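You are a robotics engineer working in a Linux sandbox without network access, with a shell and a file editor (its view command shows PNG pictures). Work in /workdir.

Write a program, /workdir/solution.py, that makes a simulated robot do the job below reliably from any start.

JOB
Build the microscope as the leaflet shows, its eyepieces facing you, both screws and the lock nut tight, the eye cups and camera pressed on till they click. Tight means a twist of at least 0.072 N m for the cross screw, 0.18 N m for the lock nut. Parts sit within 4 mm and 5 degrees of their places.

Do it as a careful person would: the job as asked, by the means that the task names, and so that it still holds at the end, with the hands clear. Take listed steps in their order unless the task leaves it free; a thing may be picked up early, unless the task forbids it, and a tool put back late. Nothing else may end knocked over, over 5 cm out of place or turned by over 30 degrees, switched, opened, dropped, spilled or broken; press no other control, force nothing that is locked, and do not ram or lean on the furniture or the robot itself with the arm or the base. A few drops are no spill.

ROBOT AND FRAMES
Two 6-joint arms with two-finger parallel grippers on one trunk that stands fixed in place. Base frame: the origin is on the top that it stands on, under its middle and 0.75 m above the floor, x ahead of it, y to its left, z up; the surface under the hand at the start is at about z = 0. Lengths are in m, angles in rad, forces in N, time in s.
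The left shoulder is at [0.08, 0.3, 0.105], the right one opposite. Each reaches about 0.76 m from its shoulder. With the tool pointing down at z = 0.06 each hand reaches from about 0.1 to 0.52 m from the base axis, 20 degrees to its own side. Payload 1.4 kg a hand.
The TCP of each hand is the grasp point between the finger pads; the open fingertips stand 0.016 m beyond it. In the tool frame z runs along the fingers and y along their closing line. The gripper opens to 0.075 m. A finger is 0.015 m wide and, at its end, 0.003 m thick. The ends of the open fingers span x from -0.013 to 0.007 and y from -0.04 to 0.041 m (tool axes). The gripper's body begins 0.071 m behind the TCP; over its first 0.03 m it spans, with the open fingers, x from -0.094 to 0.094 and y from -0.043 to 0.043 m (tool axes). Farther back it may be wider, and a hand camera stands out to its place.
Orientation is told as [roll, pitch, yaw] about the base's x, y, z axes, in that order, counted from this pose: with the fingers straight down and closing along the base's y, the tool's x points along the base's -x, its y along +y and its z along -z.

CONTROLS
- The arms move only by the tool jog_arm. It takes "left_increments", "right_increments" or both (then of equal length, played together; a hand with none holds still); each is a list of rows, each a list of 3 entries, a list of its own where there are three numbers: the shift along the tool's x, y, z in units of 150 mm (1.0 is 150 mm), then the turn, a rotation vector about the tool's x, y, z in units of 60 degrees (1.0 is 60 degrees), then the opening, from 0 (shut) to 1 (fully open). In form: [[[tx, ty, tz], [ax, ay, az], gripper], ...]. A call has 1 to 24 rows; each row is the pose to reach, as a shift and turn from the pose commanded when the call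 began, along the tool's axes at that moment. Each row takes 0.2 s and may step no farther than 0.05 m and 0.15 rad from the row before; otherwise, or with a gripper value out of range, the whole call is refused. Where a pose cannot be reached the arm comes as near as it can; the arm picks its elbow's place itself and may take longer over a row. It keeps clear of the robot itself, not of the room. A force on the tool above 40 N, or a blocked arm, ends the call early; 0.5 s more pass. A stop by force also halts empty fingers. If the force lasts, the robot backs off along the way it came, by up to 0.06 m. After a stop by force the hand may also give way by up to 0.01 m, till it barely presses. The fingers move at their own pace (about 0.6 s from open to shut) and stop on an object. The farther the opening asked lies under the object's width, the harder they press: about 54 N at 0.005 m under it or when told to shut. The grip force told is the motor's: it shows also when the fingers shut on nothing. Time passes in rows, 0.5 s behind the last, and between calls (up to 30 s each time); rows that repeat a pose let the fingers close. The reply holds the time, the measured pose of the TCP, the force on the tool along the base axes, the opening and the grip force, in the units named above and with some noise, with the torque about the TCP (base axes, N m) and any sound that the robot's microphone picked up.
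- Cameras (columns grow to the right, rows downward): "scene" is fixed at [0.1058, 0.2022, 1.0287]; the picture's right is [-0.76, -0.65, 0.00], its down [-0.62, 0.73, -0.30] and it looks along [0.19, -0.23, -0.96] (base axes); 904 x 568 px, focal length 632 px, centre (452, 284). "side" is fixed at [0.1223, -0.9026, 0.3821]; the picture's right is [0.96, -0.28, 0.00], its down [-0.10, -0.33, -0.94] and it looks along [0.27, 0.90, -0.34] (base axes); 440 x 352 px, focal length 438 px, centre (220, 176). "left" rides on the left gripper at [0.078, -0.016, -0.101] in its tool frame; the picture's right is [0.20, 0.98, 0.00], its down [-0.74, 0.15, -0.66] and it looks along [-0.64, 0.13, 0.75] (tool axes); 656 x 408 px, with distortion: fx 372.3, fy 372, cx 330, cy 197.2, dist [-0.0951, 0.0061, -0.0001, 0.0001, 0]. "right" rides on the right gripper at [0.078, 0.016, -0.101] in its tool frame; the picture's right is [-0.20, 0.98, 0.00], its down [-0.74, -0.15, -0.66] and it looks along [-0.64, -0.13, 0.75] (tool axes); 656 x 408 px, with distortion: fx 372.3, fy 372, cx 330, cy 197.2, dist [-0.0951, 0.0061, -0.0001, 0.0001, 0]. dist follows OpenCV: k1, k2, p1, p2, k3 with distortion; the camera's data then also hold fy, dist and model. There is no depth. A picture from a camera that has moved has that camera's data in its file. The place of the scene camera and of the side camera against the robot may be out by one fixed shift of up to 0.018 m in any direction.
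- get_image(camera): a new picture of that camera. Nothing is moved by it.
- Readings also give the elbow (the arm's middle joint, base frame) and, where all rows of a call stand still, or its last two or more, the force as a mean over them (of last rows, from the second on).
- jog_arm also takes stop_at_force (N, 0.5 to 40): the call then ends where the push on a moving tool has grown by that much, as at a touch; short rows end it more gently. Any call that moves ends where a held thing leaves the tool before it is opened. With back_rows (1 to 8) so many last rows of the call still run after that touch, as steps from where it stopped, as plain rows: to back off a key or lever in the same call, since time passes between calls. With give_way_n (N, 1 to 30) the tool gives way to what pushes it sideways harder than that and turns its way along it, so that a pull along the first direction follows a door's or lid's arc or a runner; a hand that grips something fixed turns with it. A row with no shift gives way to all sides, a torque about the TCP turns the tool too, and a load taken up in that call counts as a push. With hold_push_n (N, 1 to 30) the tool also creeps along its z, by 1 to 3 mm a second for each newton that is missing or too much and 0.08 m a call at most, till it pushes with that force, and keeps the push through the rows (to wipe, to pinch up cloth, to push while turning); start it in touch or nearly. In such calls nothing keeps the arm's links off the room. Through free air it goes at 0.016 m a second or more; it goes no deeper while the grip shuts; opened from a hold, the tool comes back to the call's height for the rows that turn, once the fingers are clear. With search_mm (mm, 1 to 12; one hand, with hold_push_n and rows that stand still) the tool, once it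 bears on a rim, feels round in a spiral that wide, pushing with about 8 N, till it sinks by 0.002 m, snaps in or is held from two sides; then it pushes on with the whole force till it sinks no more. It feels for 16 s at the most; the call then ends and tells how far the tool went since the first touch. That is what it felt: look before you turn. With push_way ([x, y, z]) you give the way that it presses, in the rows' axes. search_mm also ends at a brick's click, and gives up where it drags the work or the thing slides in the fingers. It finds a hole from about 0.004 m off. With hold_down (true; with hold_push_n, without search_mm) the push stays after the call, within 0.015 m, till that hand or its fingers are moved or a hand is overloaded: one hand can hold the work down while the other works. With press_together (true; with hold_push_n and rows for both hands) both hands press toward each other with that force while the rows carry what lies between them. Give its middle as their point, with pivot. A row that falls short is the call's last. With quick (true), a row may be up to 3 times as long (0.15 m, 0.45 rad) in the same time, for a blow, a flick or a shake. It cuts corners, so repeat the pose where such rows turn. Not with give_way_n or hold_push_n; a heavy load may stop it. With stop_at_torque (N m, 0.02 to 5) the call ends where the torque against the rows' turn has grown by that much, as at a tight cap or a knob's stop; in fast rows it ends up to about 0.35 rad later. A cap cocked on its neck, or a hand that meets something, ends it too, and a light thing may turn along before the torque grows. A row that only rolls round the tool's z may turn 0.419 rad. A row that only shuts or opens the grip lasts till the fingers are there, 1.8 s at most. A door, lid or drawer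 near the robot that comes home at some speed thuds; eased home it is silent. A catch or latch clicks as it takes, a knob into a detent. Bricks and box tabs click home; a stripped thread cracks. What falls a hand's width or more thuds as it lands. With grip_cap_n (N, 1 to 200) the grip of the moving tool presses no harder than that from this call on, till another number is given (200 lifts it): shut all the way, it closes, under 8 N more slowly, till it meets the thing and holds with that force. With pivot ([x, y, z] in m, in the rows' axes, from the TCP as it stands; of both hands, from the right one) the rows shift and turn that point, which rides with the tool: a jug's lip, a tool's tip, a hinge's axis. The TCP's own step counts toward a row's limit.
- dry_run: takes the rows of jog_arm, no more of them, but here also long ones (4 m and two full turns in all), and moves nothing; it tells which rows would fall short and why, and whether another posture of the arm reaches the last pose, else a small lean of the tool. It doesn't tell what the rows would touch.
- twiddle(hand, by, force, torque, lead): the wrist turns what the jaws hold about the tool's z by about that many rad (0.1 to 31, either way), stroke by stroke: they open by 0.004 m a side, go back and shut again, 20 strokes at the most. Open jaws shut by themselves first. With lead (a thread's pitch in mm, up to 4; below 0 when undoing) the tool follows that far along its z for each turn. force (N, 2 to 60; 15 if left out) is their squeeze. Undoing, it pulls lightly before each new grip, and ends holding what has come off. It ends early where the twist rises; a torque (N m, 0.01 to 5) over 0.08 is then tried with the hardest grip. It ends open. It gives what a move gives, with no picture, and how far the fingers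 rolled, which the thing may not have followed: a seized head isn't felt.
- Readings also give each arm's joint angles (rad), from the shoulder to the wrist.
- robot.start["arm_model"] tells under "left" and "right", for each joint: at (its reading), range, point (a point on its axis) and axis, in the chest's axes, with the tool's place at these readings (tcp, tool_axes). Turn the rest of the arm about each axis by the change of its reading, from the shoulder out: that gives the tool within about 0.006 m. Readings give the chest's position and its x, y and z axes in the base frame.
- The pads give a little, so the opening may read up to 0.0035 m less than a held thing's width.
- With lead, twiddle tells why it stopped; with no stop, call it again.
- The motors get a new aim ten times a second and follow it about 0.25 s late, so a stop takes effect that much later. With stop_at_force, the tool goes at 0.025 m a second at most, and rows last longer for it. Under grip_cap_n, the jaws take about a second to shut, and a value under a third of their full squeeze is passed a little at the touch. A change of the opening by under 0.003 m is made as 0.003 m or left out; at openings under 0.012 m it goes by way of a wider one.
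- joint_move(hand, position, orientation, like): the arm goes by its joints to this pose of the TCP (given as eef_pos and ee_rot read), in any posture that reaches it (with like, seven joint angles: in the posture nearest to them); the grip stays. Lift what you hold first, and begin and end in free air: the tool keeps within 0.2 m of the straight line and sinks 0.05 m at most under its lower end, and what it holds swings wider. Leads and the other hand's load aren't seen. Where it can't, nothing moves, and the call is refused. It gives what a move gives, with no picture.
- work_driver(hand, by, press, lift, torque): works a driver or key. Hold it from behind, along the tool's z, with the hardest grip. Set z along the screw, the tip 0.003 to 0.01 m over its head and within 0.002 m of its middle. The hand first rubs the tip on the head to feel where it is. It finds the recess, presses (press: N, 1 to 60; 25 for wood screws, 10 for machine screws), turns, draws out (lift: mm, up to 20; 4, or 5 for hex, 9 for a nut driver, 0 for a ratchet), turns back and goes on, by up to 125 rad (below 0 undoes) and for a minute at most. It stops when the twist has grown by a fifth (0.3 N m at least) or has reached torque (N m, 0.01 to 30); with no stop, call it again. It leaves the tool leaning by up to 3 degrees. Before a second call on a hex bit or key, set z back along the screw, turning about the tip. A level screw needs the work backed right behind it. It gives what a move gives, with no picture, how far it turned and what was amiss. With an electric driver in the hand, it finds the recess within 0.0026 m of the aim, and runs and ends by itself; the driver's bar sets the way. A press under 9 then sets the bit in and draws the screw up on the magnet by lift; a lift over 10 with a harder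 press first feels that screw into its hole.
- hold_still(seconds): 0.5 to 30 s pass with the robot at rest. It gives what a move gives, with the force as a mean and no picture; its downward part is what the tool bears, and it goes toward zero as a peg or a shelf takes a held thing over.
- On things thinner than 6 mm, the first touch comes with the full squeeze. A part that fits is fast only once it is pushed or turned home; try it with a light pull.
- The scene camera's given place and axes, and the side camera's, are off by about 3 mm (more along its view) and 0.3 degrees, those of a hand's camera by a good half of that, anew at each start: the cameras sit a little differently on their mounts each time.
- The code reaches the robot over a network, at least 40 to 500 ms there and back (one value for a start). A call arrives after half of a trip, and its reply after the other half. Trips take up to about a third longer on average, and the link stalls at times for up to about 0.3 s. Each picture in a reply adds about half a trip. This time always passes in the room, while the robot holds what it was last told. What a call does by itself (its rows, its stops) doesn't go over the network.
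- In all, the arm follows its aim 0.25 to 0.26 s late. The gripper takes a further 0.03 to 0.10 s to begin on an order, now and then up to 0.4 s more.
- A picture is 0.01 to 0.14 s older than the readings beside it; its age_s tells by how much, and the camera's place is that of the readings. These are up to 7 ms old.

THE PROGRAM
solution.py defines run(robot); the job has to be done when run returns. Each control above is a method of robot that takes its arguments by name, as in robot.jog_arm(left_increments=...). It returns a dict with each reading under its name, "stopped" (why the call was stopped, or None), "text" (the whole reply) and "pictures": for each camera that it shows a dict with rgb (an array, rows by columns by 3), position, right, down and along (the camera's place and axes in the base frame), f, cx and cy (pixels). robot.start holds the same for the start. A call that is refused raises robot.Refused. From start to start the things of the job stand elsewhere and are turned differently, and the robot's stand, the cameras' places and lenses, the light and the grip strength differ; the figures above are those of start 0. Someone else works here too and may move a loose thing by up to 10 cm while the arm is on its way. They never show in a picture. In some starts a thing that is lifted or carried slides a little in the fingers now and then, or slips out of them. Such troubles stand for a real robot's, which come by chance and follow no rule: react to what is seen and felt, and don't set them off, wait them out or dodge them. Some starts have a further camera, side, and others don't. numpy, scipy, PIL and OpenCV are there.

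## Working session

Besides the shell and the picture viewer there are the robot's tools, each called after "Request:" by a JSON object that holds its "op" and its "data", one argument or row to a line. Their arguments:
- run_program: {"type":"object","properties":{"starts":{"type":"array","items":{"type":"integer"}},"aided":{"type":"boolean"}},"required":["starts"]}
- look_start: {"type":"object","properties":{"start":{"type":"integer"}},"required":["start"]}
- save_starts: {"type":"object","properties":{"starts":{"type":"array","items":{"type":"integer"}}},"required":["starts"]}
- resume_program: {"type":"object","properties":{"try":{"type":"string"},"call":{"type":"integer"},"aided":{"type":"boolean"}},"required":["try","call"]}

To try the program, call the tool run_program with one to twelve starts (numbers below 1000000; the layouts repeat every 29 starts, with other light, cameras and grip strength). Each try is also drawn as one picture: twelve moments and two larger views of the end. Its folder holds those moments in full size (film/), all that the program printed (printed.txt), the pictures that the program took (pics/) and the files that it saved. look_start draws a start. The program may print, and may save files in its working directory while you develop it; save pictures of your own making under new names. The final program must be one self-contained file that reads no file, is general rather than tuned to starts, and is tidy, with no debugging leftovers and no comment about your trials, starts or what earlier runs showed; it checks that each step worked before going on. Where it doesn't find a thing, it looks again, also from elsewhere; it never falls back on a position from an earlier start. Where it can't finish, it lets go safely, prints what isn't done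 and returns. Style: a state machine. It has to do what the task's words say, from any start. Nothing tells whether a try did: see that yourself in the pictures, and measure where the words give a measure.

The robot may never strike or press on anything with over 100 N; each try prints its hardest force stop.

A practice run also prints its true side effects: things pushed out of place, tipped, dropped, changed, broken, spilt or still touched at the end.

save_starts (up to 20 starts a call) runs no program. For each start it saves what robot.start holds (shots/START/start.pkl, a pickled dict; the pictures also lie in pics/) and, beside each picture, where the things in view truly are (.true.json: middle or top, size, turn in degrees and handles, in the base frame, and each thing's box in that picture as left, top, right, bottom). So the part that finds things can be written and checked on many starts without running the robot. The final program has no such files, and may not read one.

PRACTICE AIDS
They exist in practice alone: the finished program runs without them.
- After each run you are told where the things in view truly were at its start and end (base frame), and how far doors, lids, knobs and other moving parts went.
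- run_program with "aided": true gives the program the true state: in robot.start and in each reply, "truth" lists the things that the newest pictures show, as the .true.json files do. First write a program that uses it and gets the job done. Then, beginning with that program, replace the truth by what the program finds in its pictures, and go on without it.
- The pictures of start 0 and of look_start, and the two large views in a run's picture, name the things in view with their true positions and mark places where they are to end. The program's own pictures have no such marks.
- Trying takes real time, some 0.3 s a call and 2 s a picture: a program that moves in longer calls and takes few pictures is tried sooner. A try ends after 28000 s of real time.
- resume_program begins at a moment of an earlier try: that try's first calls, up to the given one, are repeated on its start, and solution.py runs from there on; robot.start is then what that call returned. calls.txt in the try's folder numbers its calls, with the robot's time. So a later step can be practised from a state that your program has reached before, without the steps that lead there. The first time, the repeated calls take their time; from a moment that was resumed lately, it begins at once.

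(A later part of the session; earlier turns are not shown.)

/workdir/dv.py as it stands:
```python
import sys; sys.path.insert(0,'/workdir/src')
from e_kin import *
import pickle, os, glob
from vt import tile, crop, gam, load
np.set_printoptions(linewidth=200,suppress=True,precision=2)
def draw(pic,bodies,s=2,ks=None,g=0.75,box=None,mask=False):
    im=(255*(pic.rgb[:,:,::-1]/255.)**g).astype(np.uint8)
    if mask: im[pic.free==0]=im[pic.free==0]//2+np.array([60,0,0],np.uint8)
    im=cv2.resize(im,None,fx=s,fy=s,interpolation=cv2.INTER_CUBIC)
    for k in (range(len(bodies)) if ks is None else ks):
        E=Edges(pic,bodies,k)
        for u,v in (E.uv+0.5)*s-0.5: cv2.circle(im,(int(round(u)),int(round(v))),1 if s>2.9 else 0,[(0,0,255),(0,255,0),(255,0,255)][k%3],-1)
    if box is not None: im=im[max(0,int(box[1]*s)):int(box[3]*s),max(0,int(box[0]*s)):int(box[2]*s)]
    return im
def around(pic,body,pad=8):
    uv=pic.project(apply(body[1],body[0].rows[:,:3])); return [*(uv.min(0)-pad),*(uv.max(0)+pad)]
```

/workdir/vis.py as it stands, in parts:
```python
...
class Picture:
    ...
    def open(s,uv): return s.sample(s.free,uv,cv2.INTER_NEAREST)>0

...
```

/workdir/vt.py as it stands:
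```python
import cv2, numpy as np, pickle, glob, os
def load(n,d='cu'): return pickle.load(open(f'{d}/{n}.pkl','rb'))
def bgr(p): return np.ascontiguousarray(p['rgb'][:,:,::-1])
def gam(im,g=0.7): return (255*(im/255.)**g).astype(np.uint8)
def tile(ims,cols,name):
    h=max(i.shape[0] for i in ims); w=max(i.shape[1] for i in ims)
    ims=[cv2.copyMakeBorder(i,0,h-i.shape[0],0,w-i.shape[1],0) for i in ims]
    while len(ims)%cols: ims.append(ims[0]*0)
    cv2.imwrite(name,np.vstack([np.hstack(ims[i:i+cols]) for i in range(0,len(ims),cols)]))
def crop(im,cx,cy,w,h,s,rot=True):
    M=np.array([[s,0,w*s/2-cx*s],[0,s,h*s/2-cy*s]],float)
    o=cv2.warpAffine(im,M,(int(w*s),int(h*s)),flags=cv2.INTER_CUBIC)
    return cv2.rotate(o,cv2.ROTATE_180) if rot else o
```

View /workdir/start0/pics/000_scene.png

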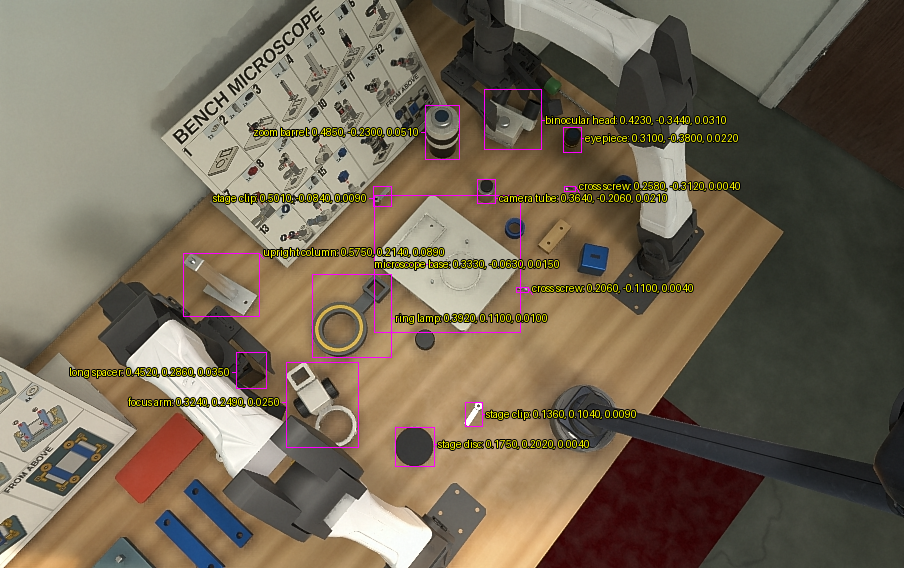

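```bash
cd /workdir; ls runs/005_start5/pics runs/006_start0 runs/007_start0; python3 -c "
from dv import *
import json
t=json.load(open('shots/0/pics/000_scene.true.json')) if os.path.exists('shots/0/pics/000_scene.true.json') else None
print(os.listdir('shots/0'), os.listdir('shots/0/pics'))
for x in (t if isinstance(t,list) else t['things']): print(x)
"
python3 -c "
from dv import *
names=['binocular_head10','focus_arm8']
tile([gam(load(f'{n}_{k}')['rgb'][:,:,::-1]) for n in names for k in range(4)],2,'v/a.png')
"
```

```text
runs/005_start5/pics:
000_left.json
000_left.png
000_right.json
000_right.png
000_scene.json
000_scene.png
000_side.json
000_side.png
005_right.json
005_right.png
007_right.json
007_right.png
009_right.json
009_right.png
012_right.json
012_right.png
014_right.json
014_right.png
016_right.json
016_right.png
019_right.json
019_right.png
021_right.json
021_right.png
023_right.json
023_right.png
026_right.json
026_right.png
028_right.json
028_right.png
030_right.json
030_right.png
033_right.json
033_right.png
035_right.json
035_right.png
037_right.json
037_right.png

runs/006_start0:
calls.txt
d
film
film.png
pics
printed.txt
solution.py

runs/007_start0:
calls.txt
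d
film
film.png
pics
printed.txt
solution.py
['start.pkl', 'pics'] ['000_scene.png', '000_left.json', '000_left.png', '000_side.true.json', '000_scene.json', '000_scene.true.json', '000_right.true.json', '000_right.png', '000_left.true.json', '000_side.json', '000_right.json', '000_side.png']
{'name': 'microscope base', 'centre': [0.333, -0.063, 0.015], 'size': [0.158, 0.198, 0.029], 'yaw': -89.0, 'tilt': 0, 'foot_top_z': [0.0, 0.029], 'box': [374, 195, 520, 332]}
{'name': 'stage disc', 'centre': [0.175, 0.202, 0.004], 'size': [0.06, 0.06, 0.007], 'yaw': 153.0, 'tilt': 0, 'foot_top_z': [0.0, 0.007], 'box': [395, 427, 434, 466]}
{'name': 'stage clip', 'centre': [0.501, -0.084, 0.009], 'size': [0.04, 0.012, 0.017], 'yaw': -89.0, 'tilt': 0, 'foot_top_z': [0.0, 0.017], 'box': [373, 186, 391, 206]}
{'name': 'stage clip', 'centre': [0.136, 0.104, 0.009], 'size': [0.04, 0.012, 0.017], 'yaw': 96.0, 'tilt': 0, 'foot_top_z': [0.0, 0.017], 'box': [465, 402, 482, 426]}
{'name': 'upright column', 'centre': [0.575, 0.214, 0.089], 'size': [0.084, 0.04, 0.179], 'yaw': 10.0, 'tilt': 0, 'foot_top_z': [0.0, 0.179], 'box': [183, 253, 259, 316]}
{'name': 'long spacer', 'centre': [0.452, 0.286, 0.035], 'size': [0.036, 0.032, 0.07], 'yaw': -13.0, 'tilt': 0, 'foot_top_z': [0.0, 0.07], 'box': [236, 352, 266, 388]}
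{'name': 'ring lamp', 'centre': [0.392, 0.11, 0.01], 'size': [0.09, 0.151, 0.02], 'yaw': 180.0, 'tilt': 0, 'foot_top_z': [0.0, 0.02], 'box': [312, 274, 391, 357]}
{'name': 'short spacer', 'centre': [0.544, 0.324, 0.01], 'size': [0.036, 0.032, 0.02], 'yaw': -137.0, 'tilt': 0, 'foot_top_z': [0.0, 0.02]}
{'name': 'focus arm', 'centre': [0.324, 0.249, 0.025], 'size': [0.066, 0.137, 0.05], 'yaw': -104.0, 'tilt': 0, 'foot_top_z': [0.0, 0.05], 'box': [286, 362, 358, 447]}
{'name': 'zoom barrel', 'centre': [0.485, -0.23, 0.051], 'size': [0.058, 0.058, 0.102], 'yaw': -99.0, 'tilt': 0, 'foot_top_z': [0.0, 0.102], 'box': [425, 105, 459, 159]}
{'name': 'binocular head', 'centre': [0.423, -0.344, 0.031], 'size': [0.092, 0.086, 0.062], 'yaw': 11.0, 'tilt': 0, 'foot_top_z': [0.0, 0.062], 'box': [484, 89, 541, 149]}
{'name': 'eyepiece', 'centre': [0.55, -0.415, 0.022], 'size': [0.028, 0.028, 0.044], 'yaw': -94.0, 'tilt': 0, 'foot_top_z': [0.0, 0.044]}
{'name': 'eyepiece', 'centre': [0.31, -0.38, 0.022], 'size': [0.028, 0.028, 0.044], 'yaw': 139.0, 'tilt': 0, 'foot_top_z': [0.0, 0.044], 'box': [563, 127, 581, 152]}
{'name': 'camera tube', 'centre': [0.364, -0.206, 0.021], 'size': [0.03, 0.03, 0.041], 'yaw': -98.0, 'tilt': 0, 'foot_top_z': [0.0, 0.041], 'box': [477, 179, 495, 203]}
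{'name': 'cross screw', 'centre': [0.206, -0.11, 0.004], 'size': [0.009, 0.009, 0.019], 'yaw': 32.0, 'tilt': 80, 'foot_top_z': [-0.003, 0.01], 'box': [516, 287, 528, 292]}
{'name': 'cross screw', 'centre': [0.258, -0.312, 0.004], 'size': [0.009, 0.009, 0.019], 'yaw': -133.0, 'tilt': 80, 'foot_top_z': [-0.003, 0.01], 'box': [564, 186, 575, 191]}
```

View /workdir/v/l1.png

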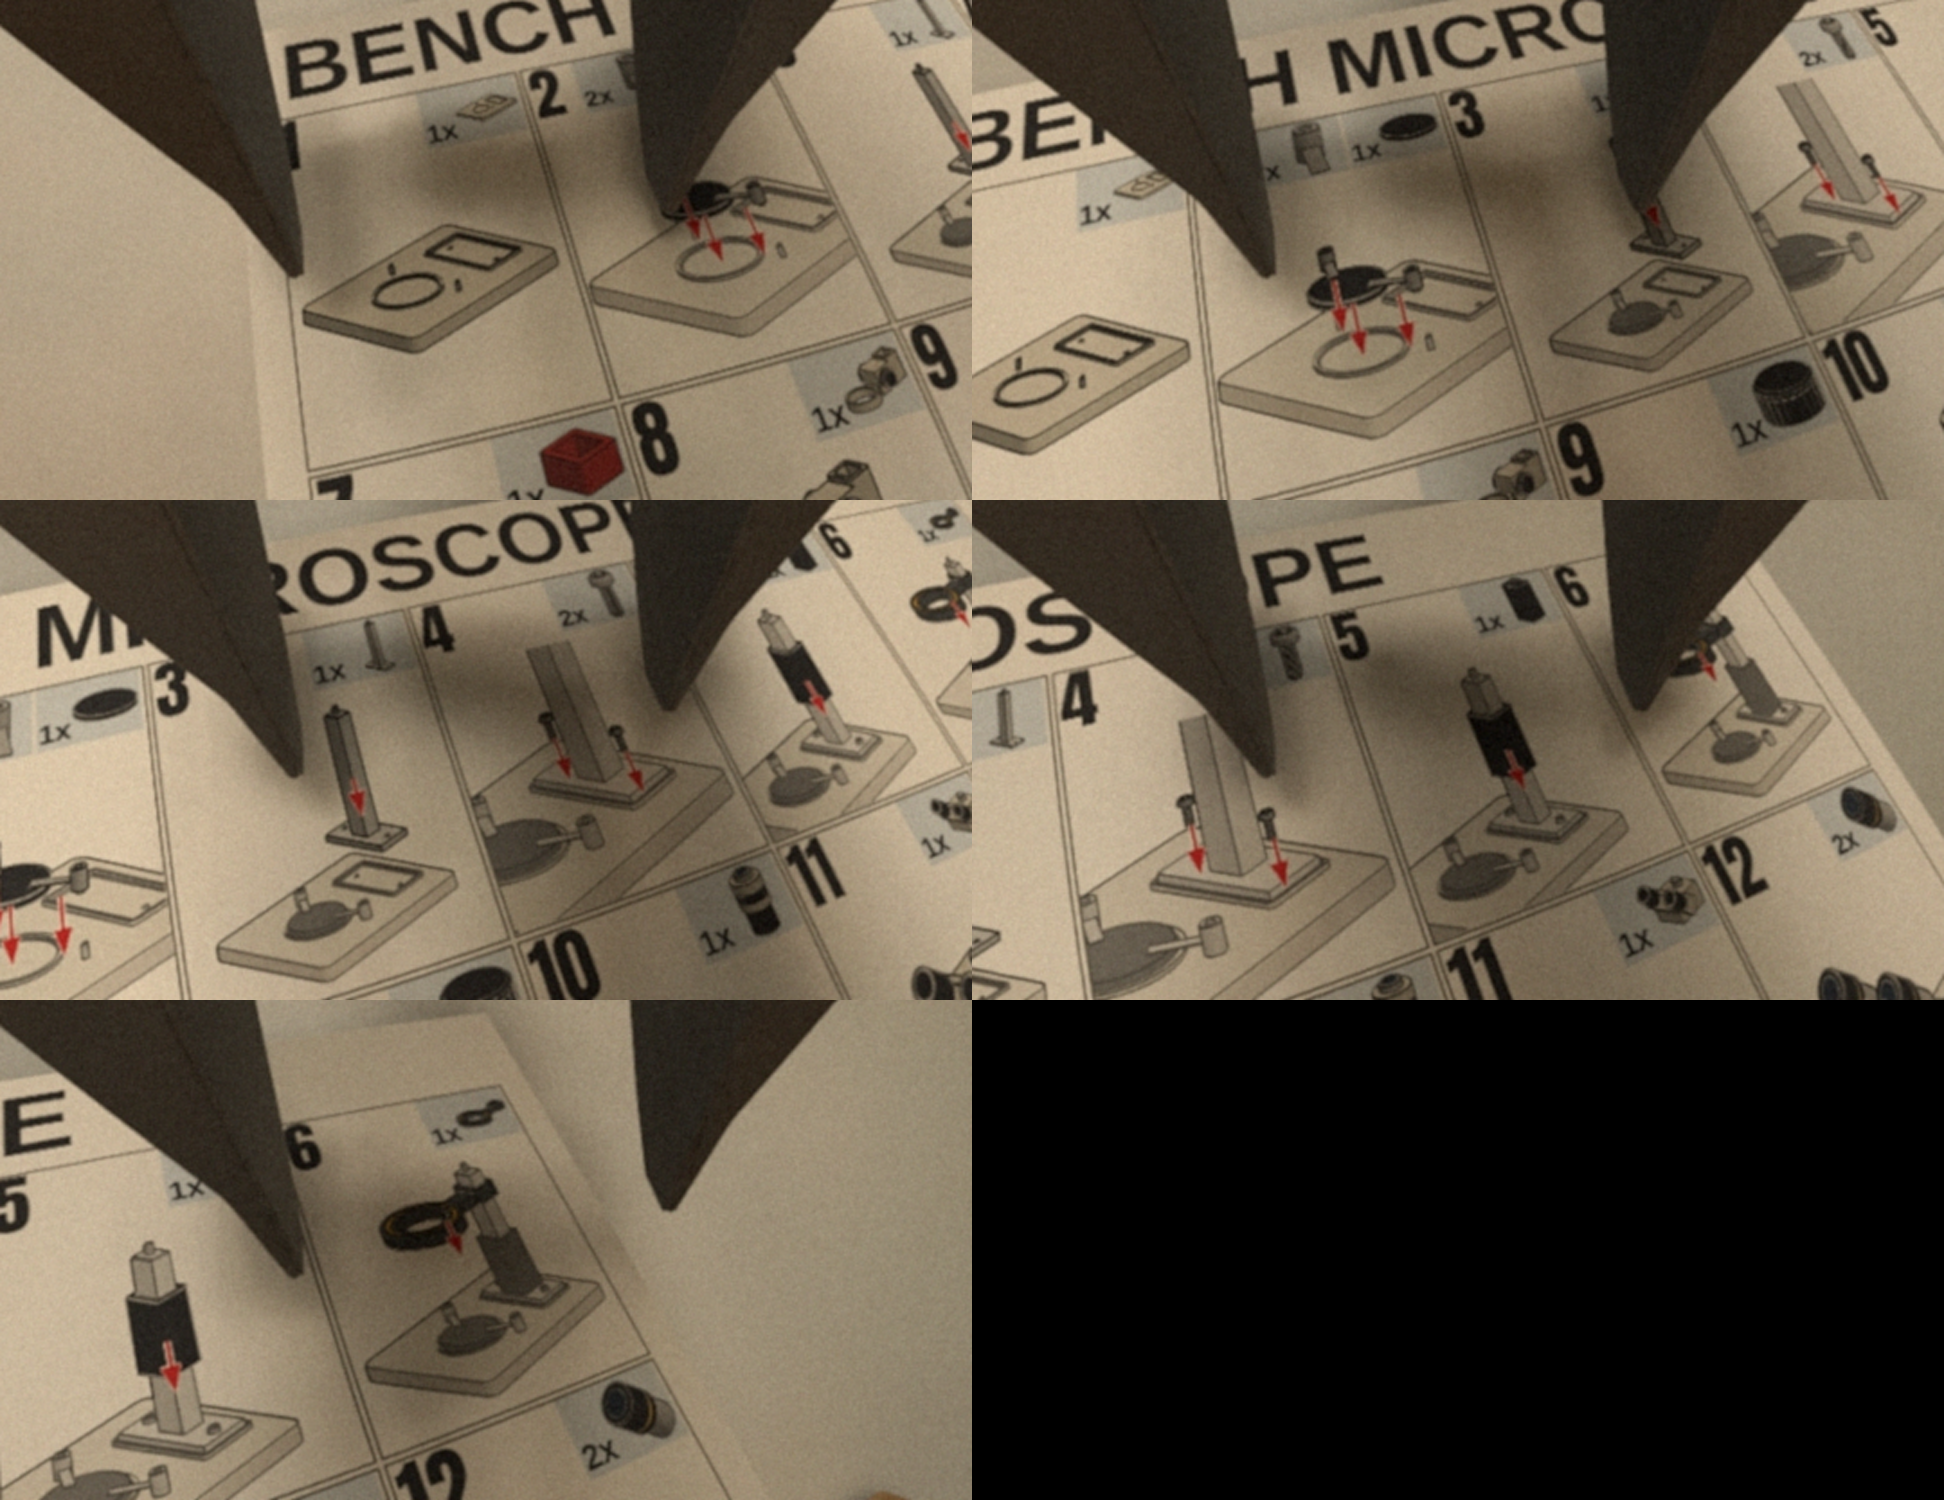

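View /workdir/v/l3.png

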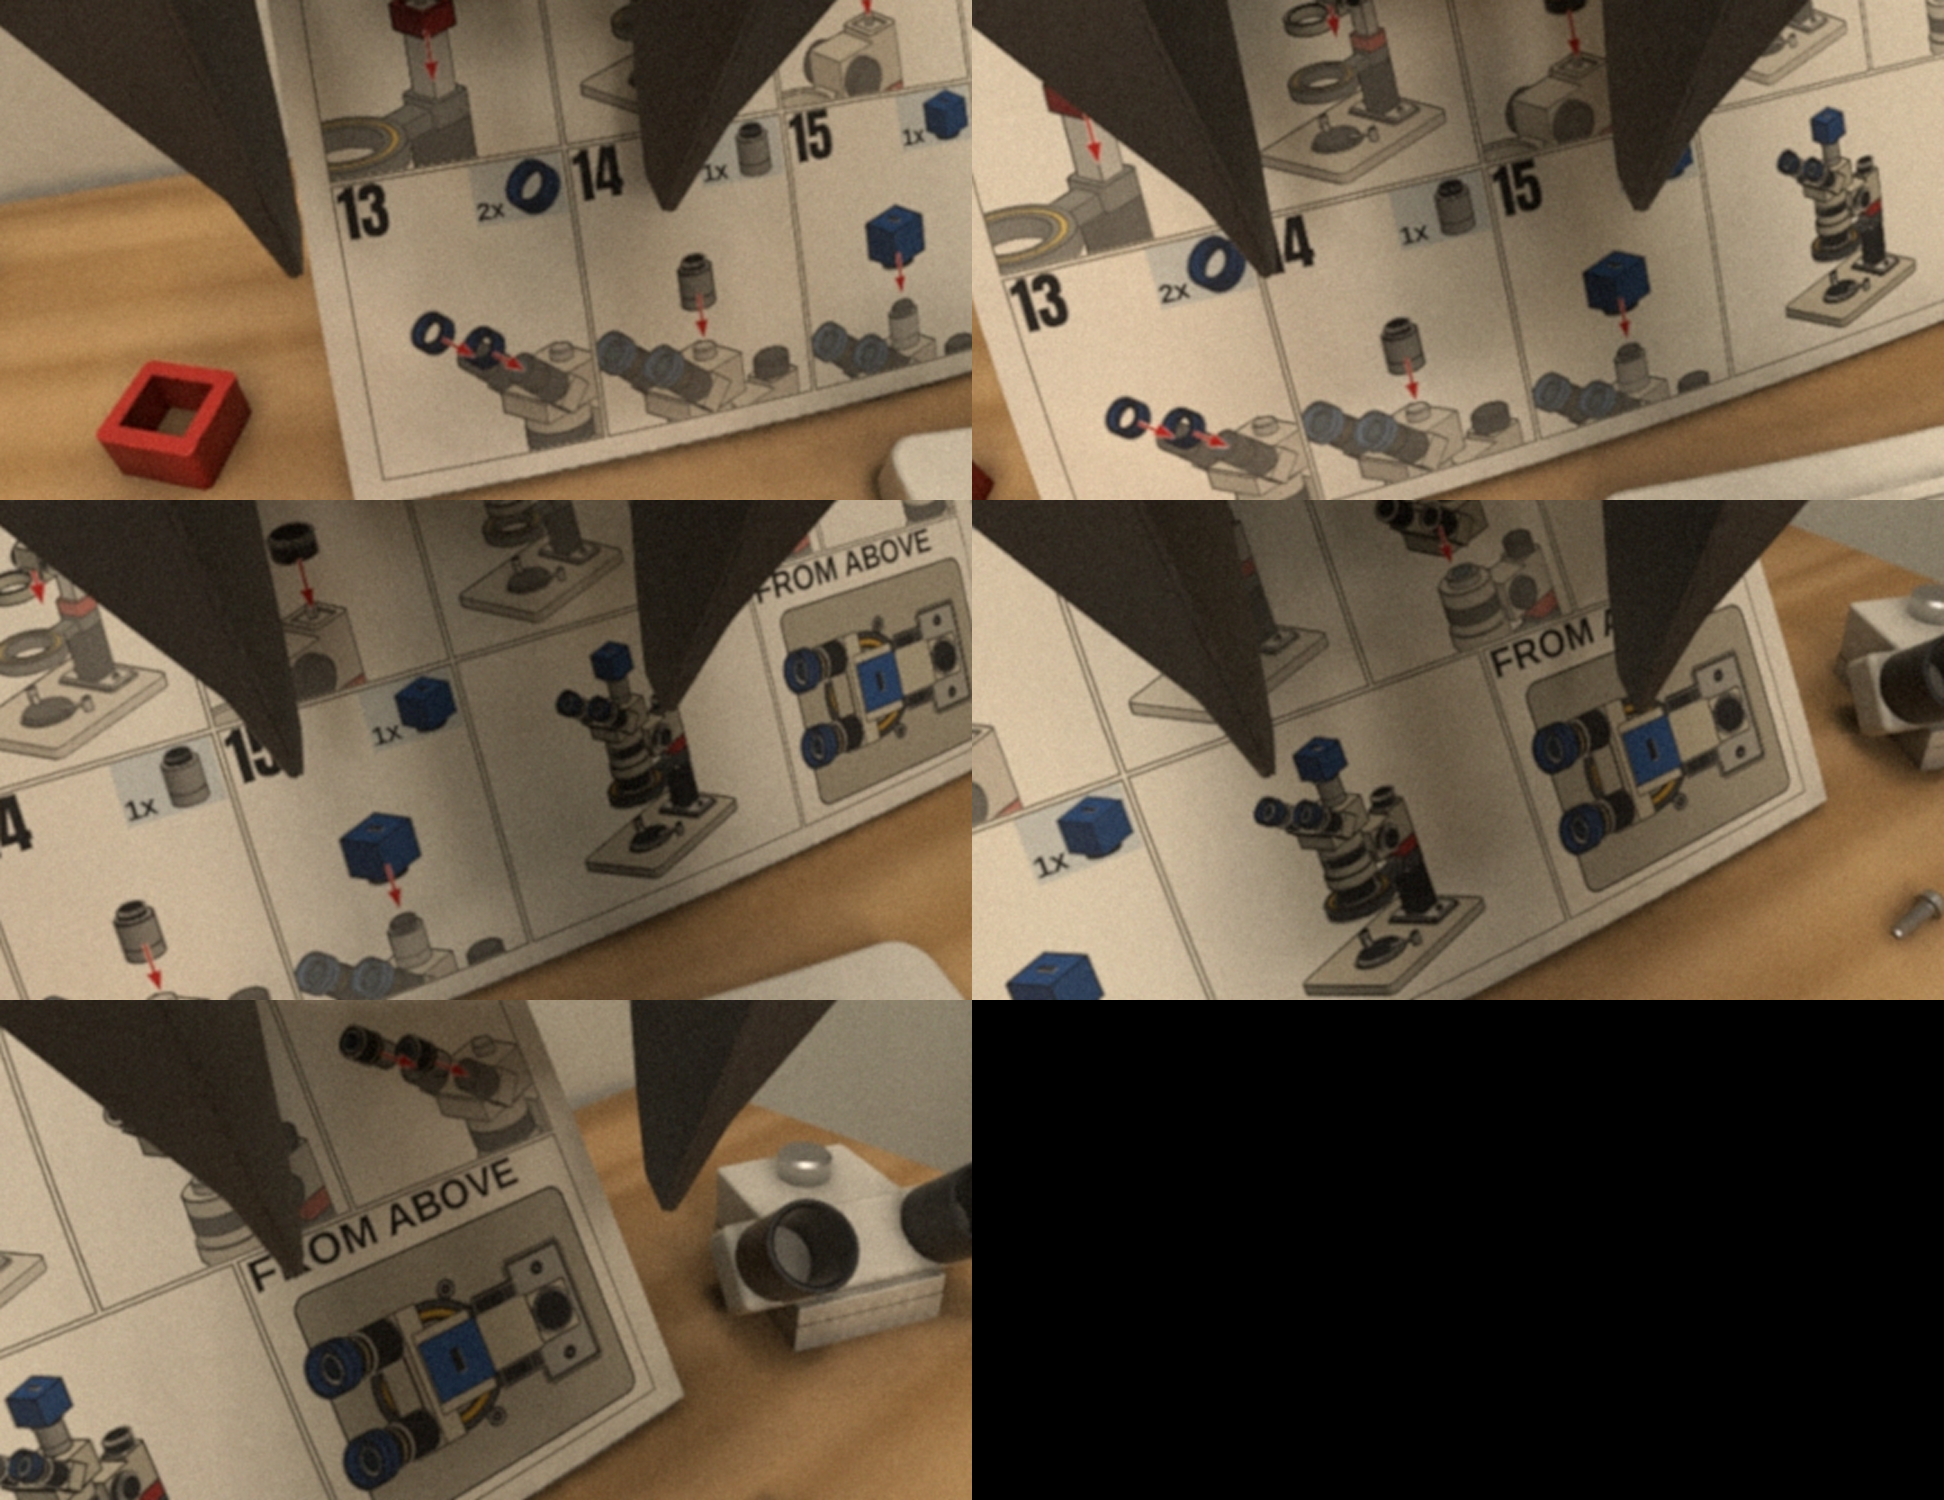

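View /workdir/v/a.png

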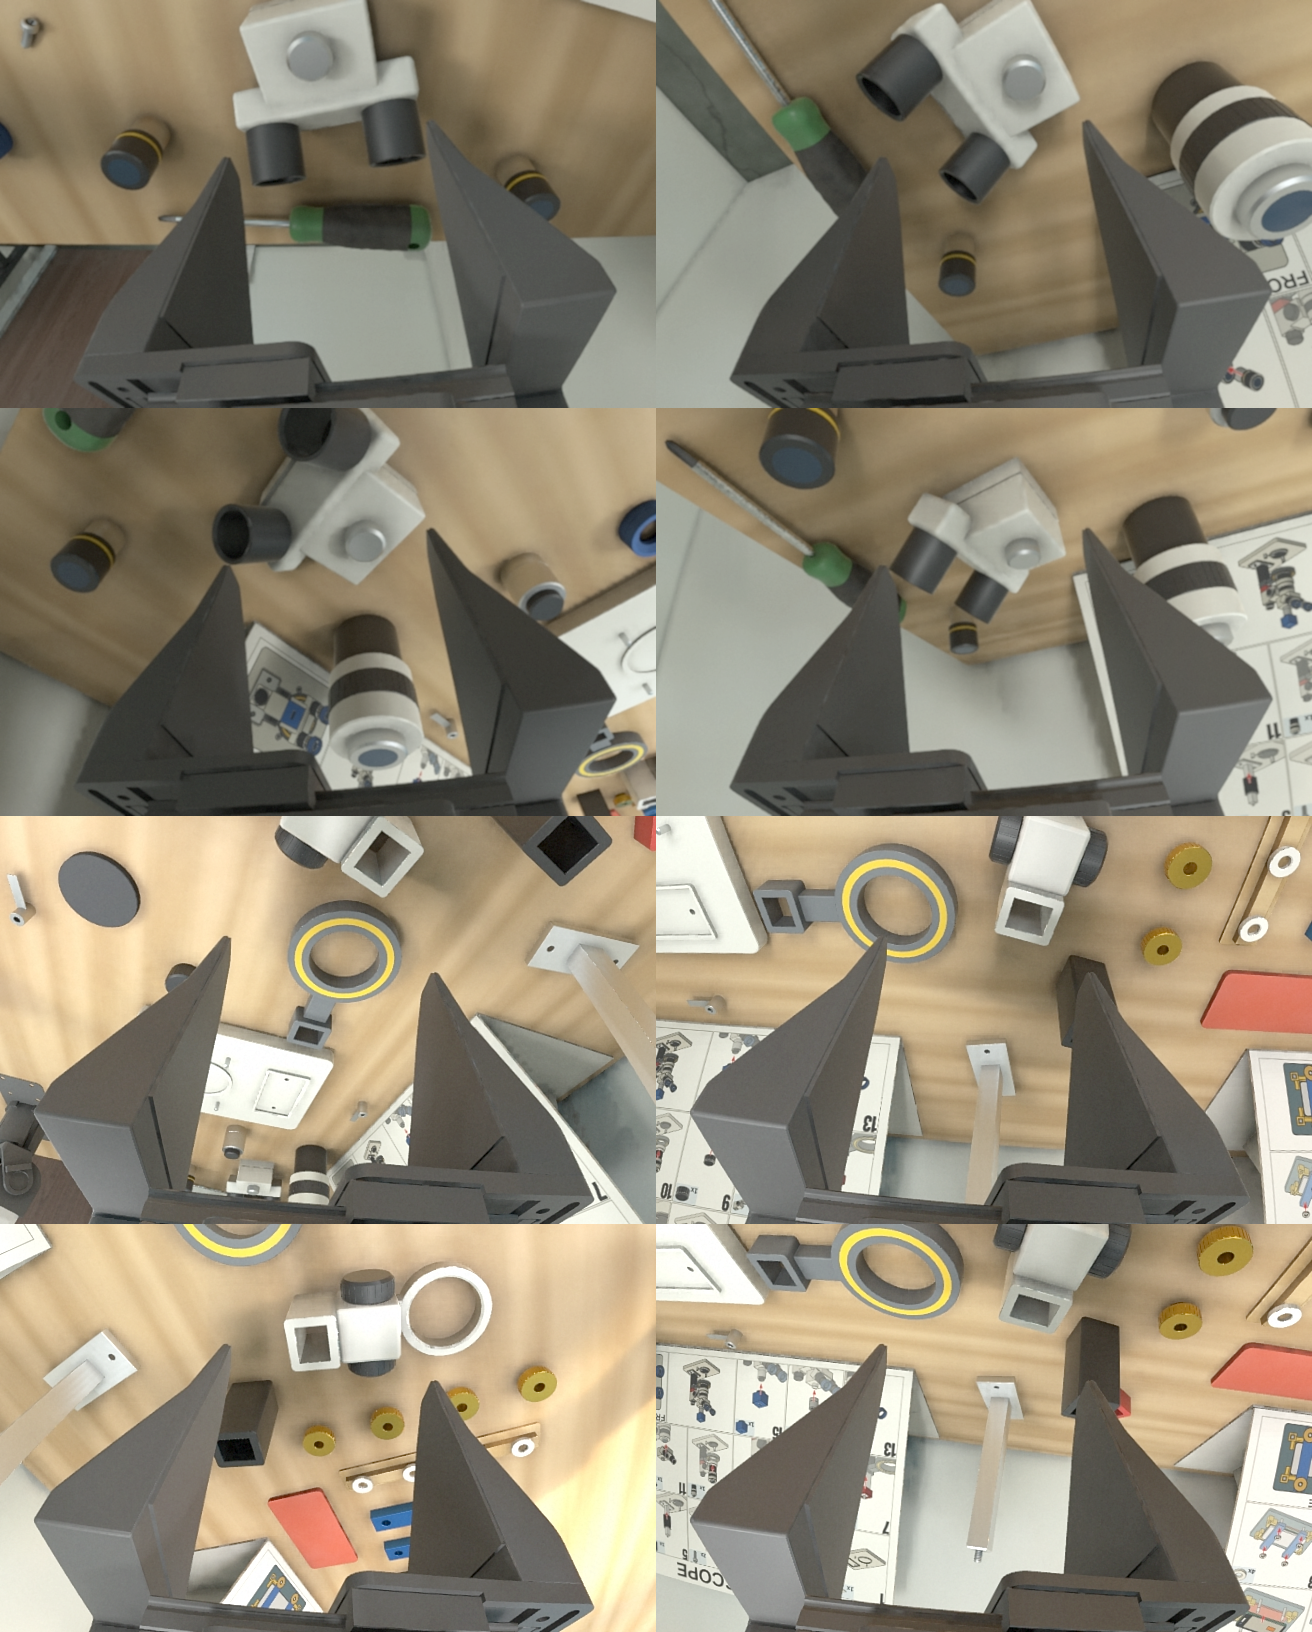

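```bash
cd /workdir; python3 -c "
from dv import *
names=['nut','cupa','cam','stage_clip3','stage_clip2','eyepiece12','camera_tube13','cross_screw14','cross_screw15']
ims=[]
for n in names:
  for k in range(4):
    ims.append(crop(gam(load(f'{n}_{k}')['rgb'][:,:,::-1]),330,110,220,150,1.8))
tile(ims,4,'v/a.png')
"
```

```text
(no output)
```

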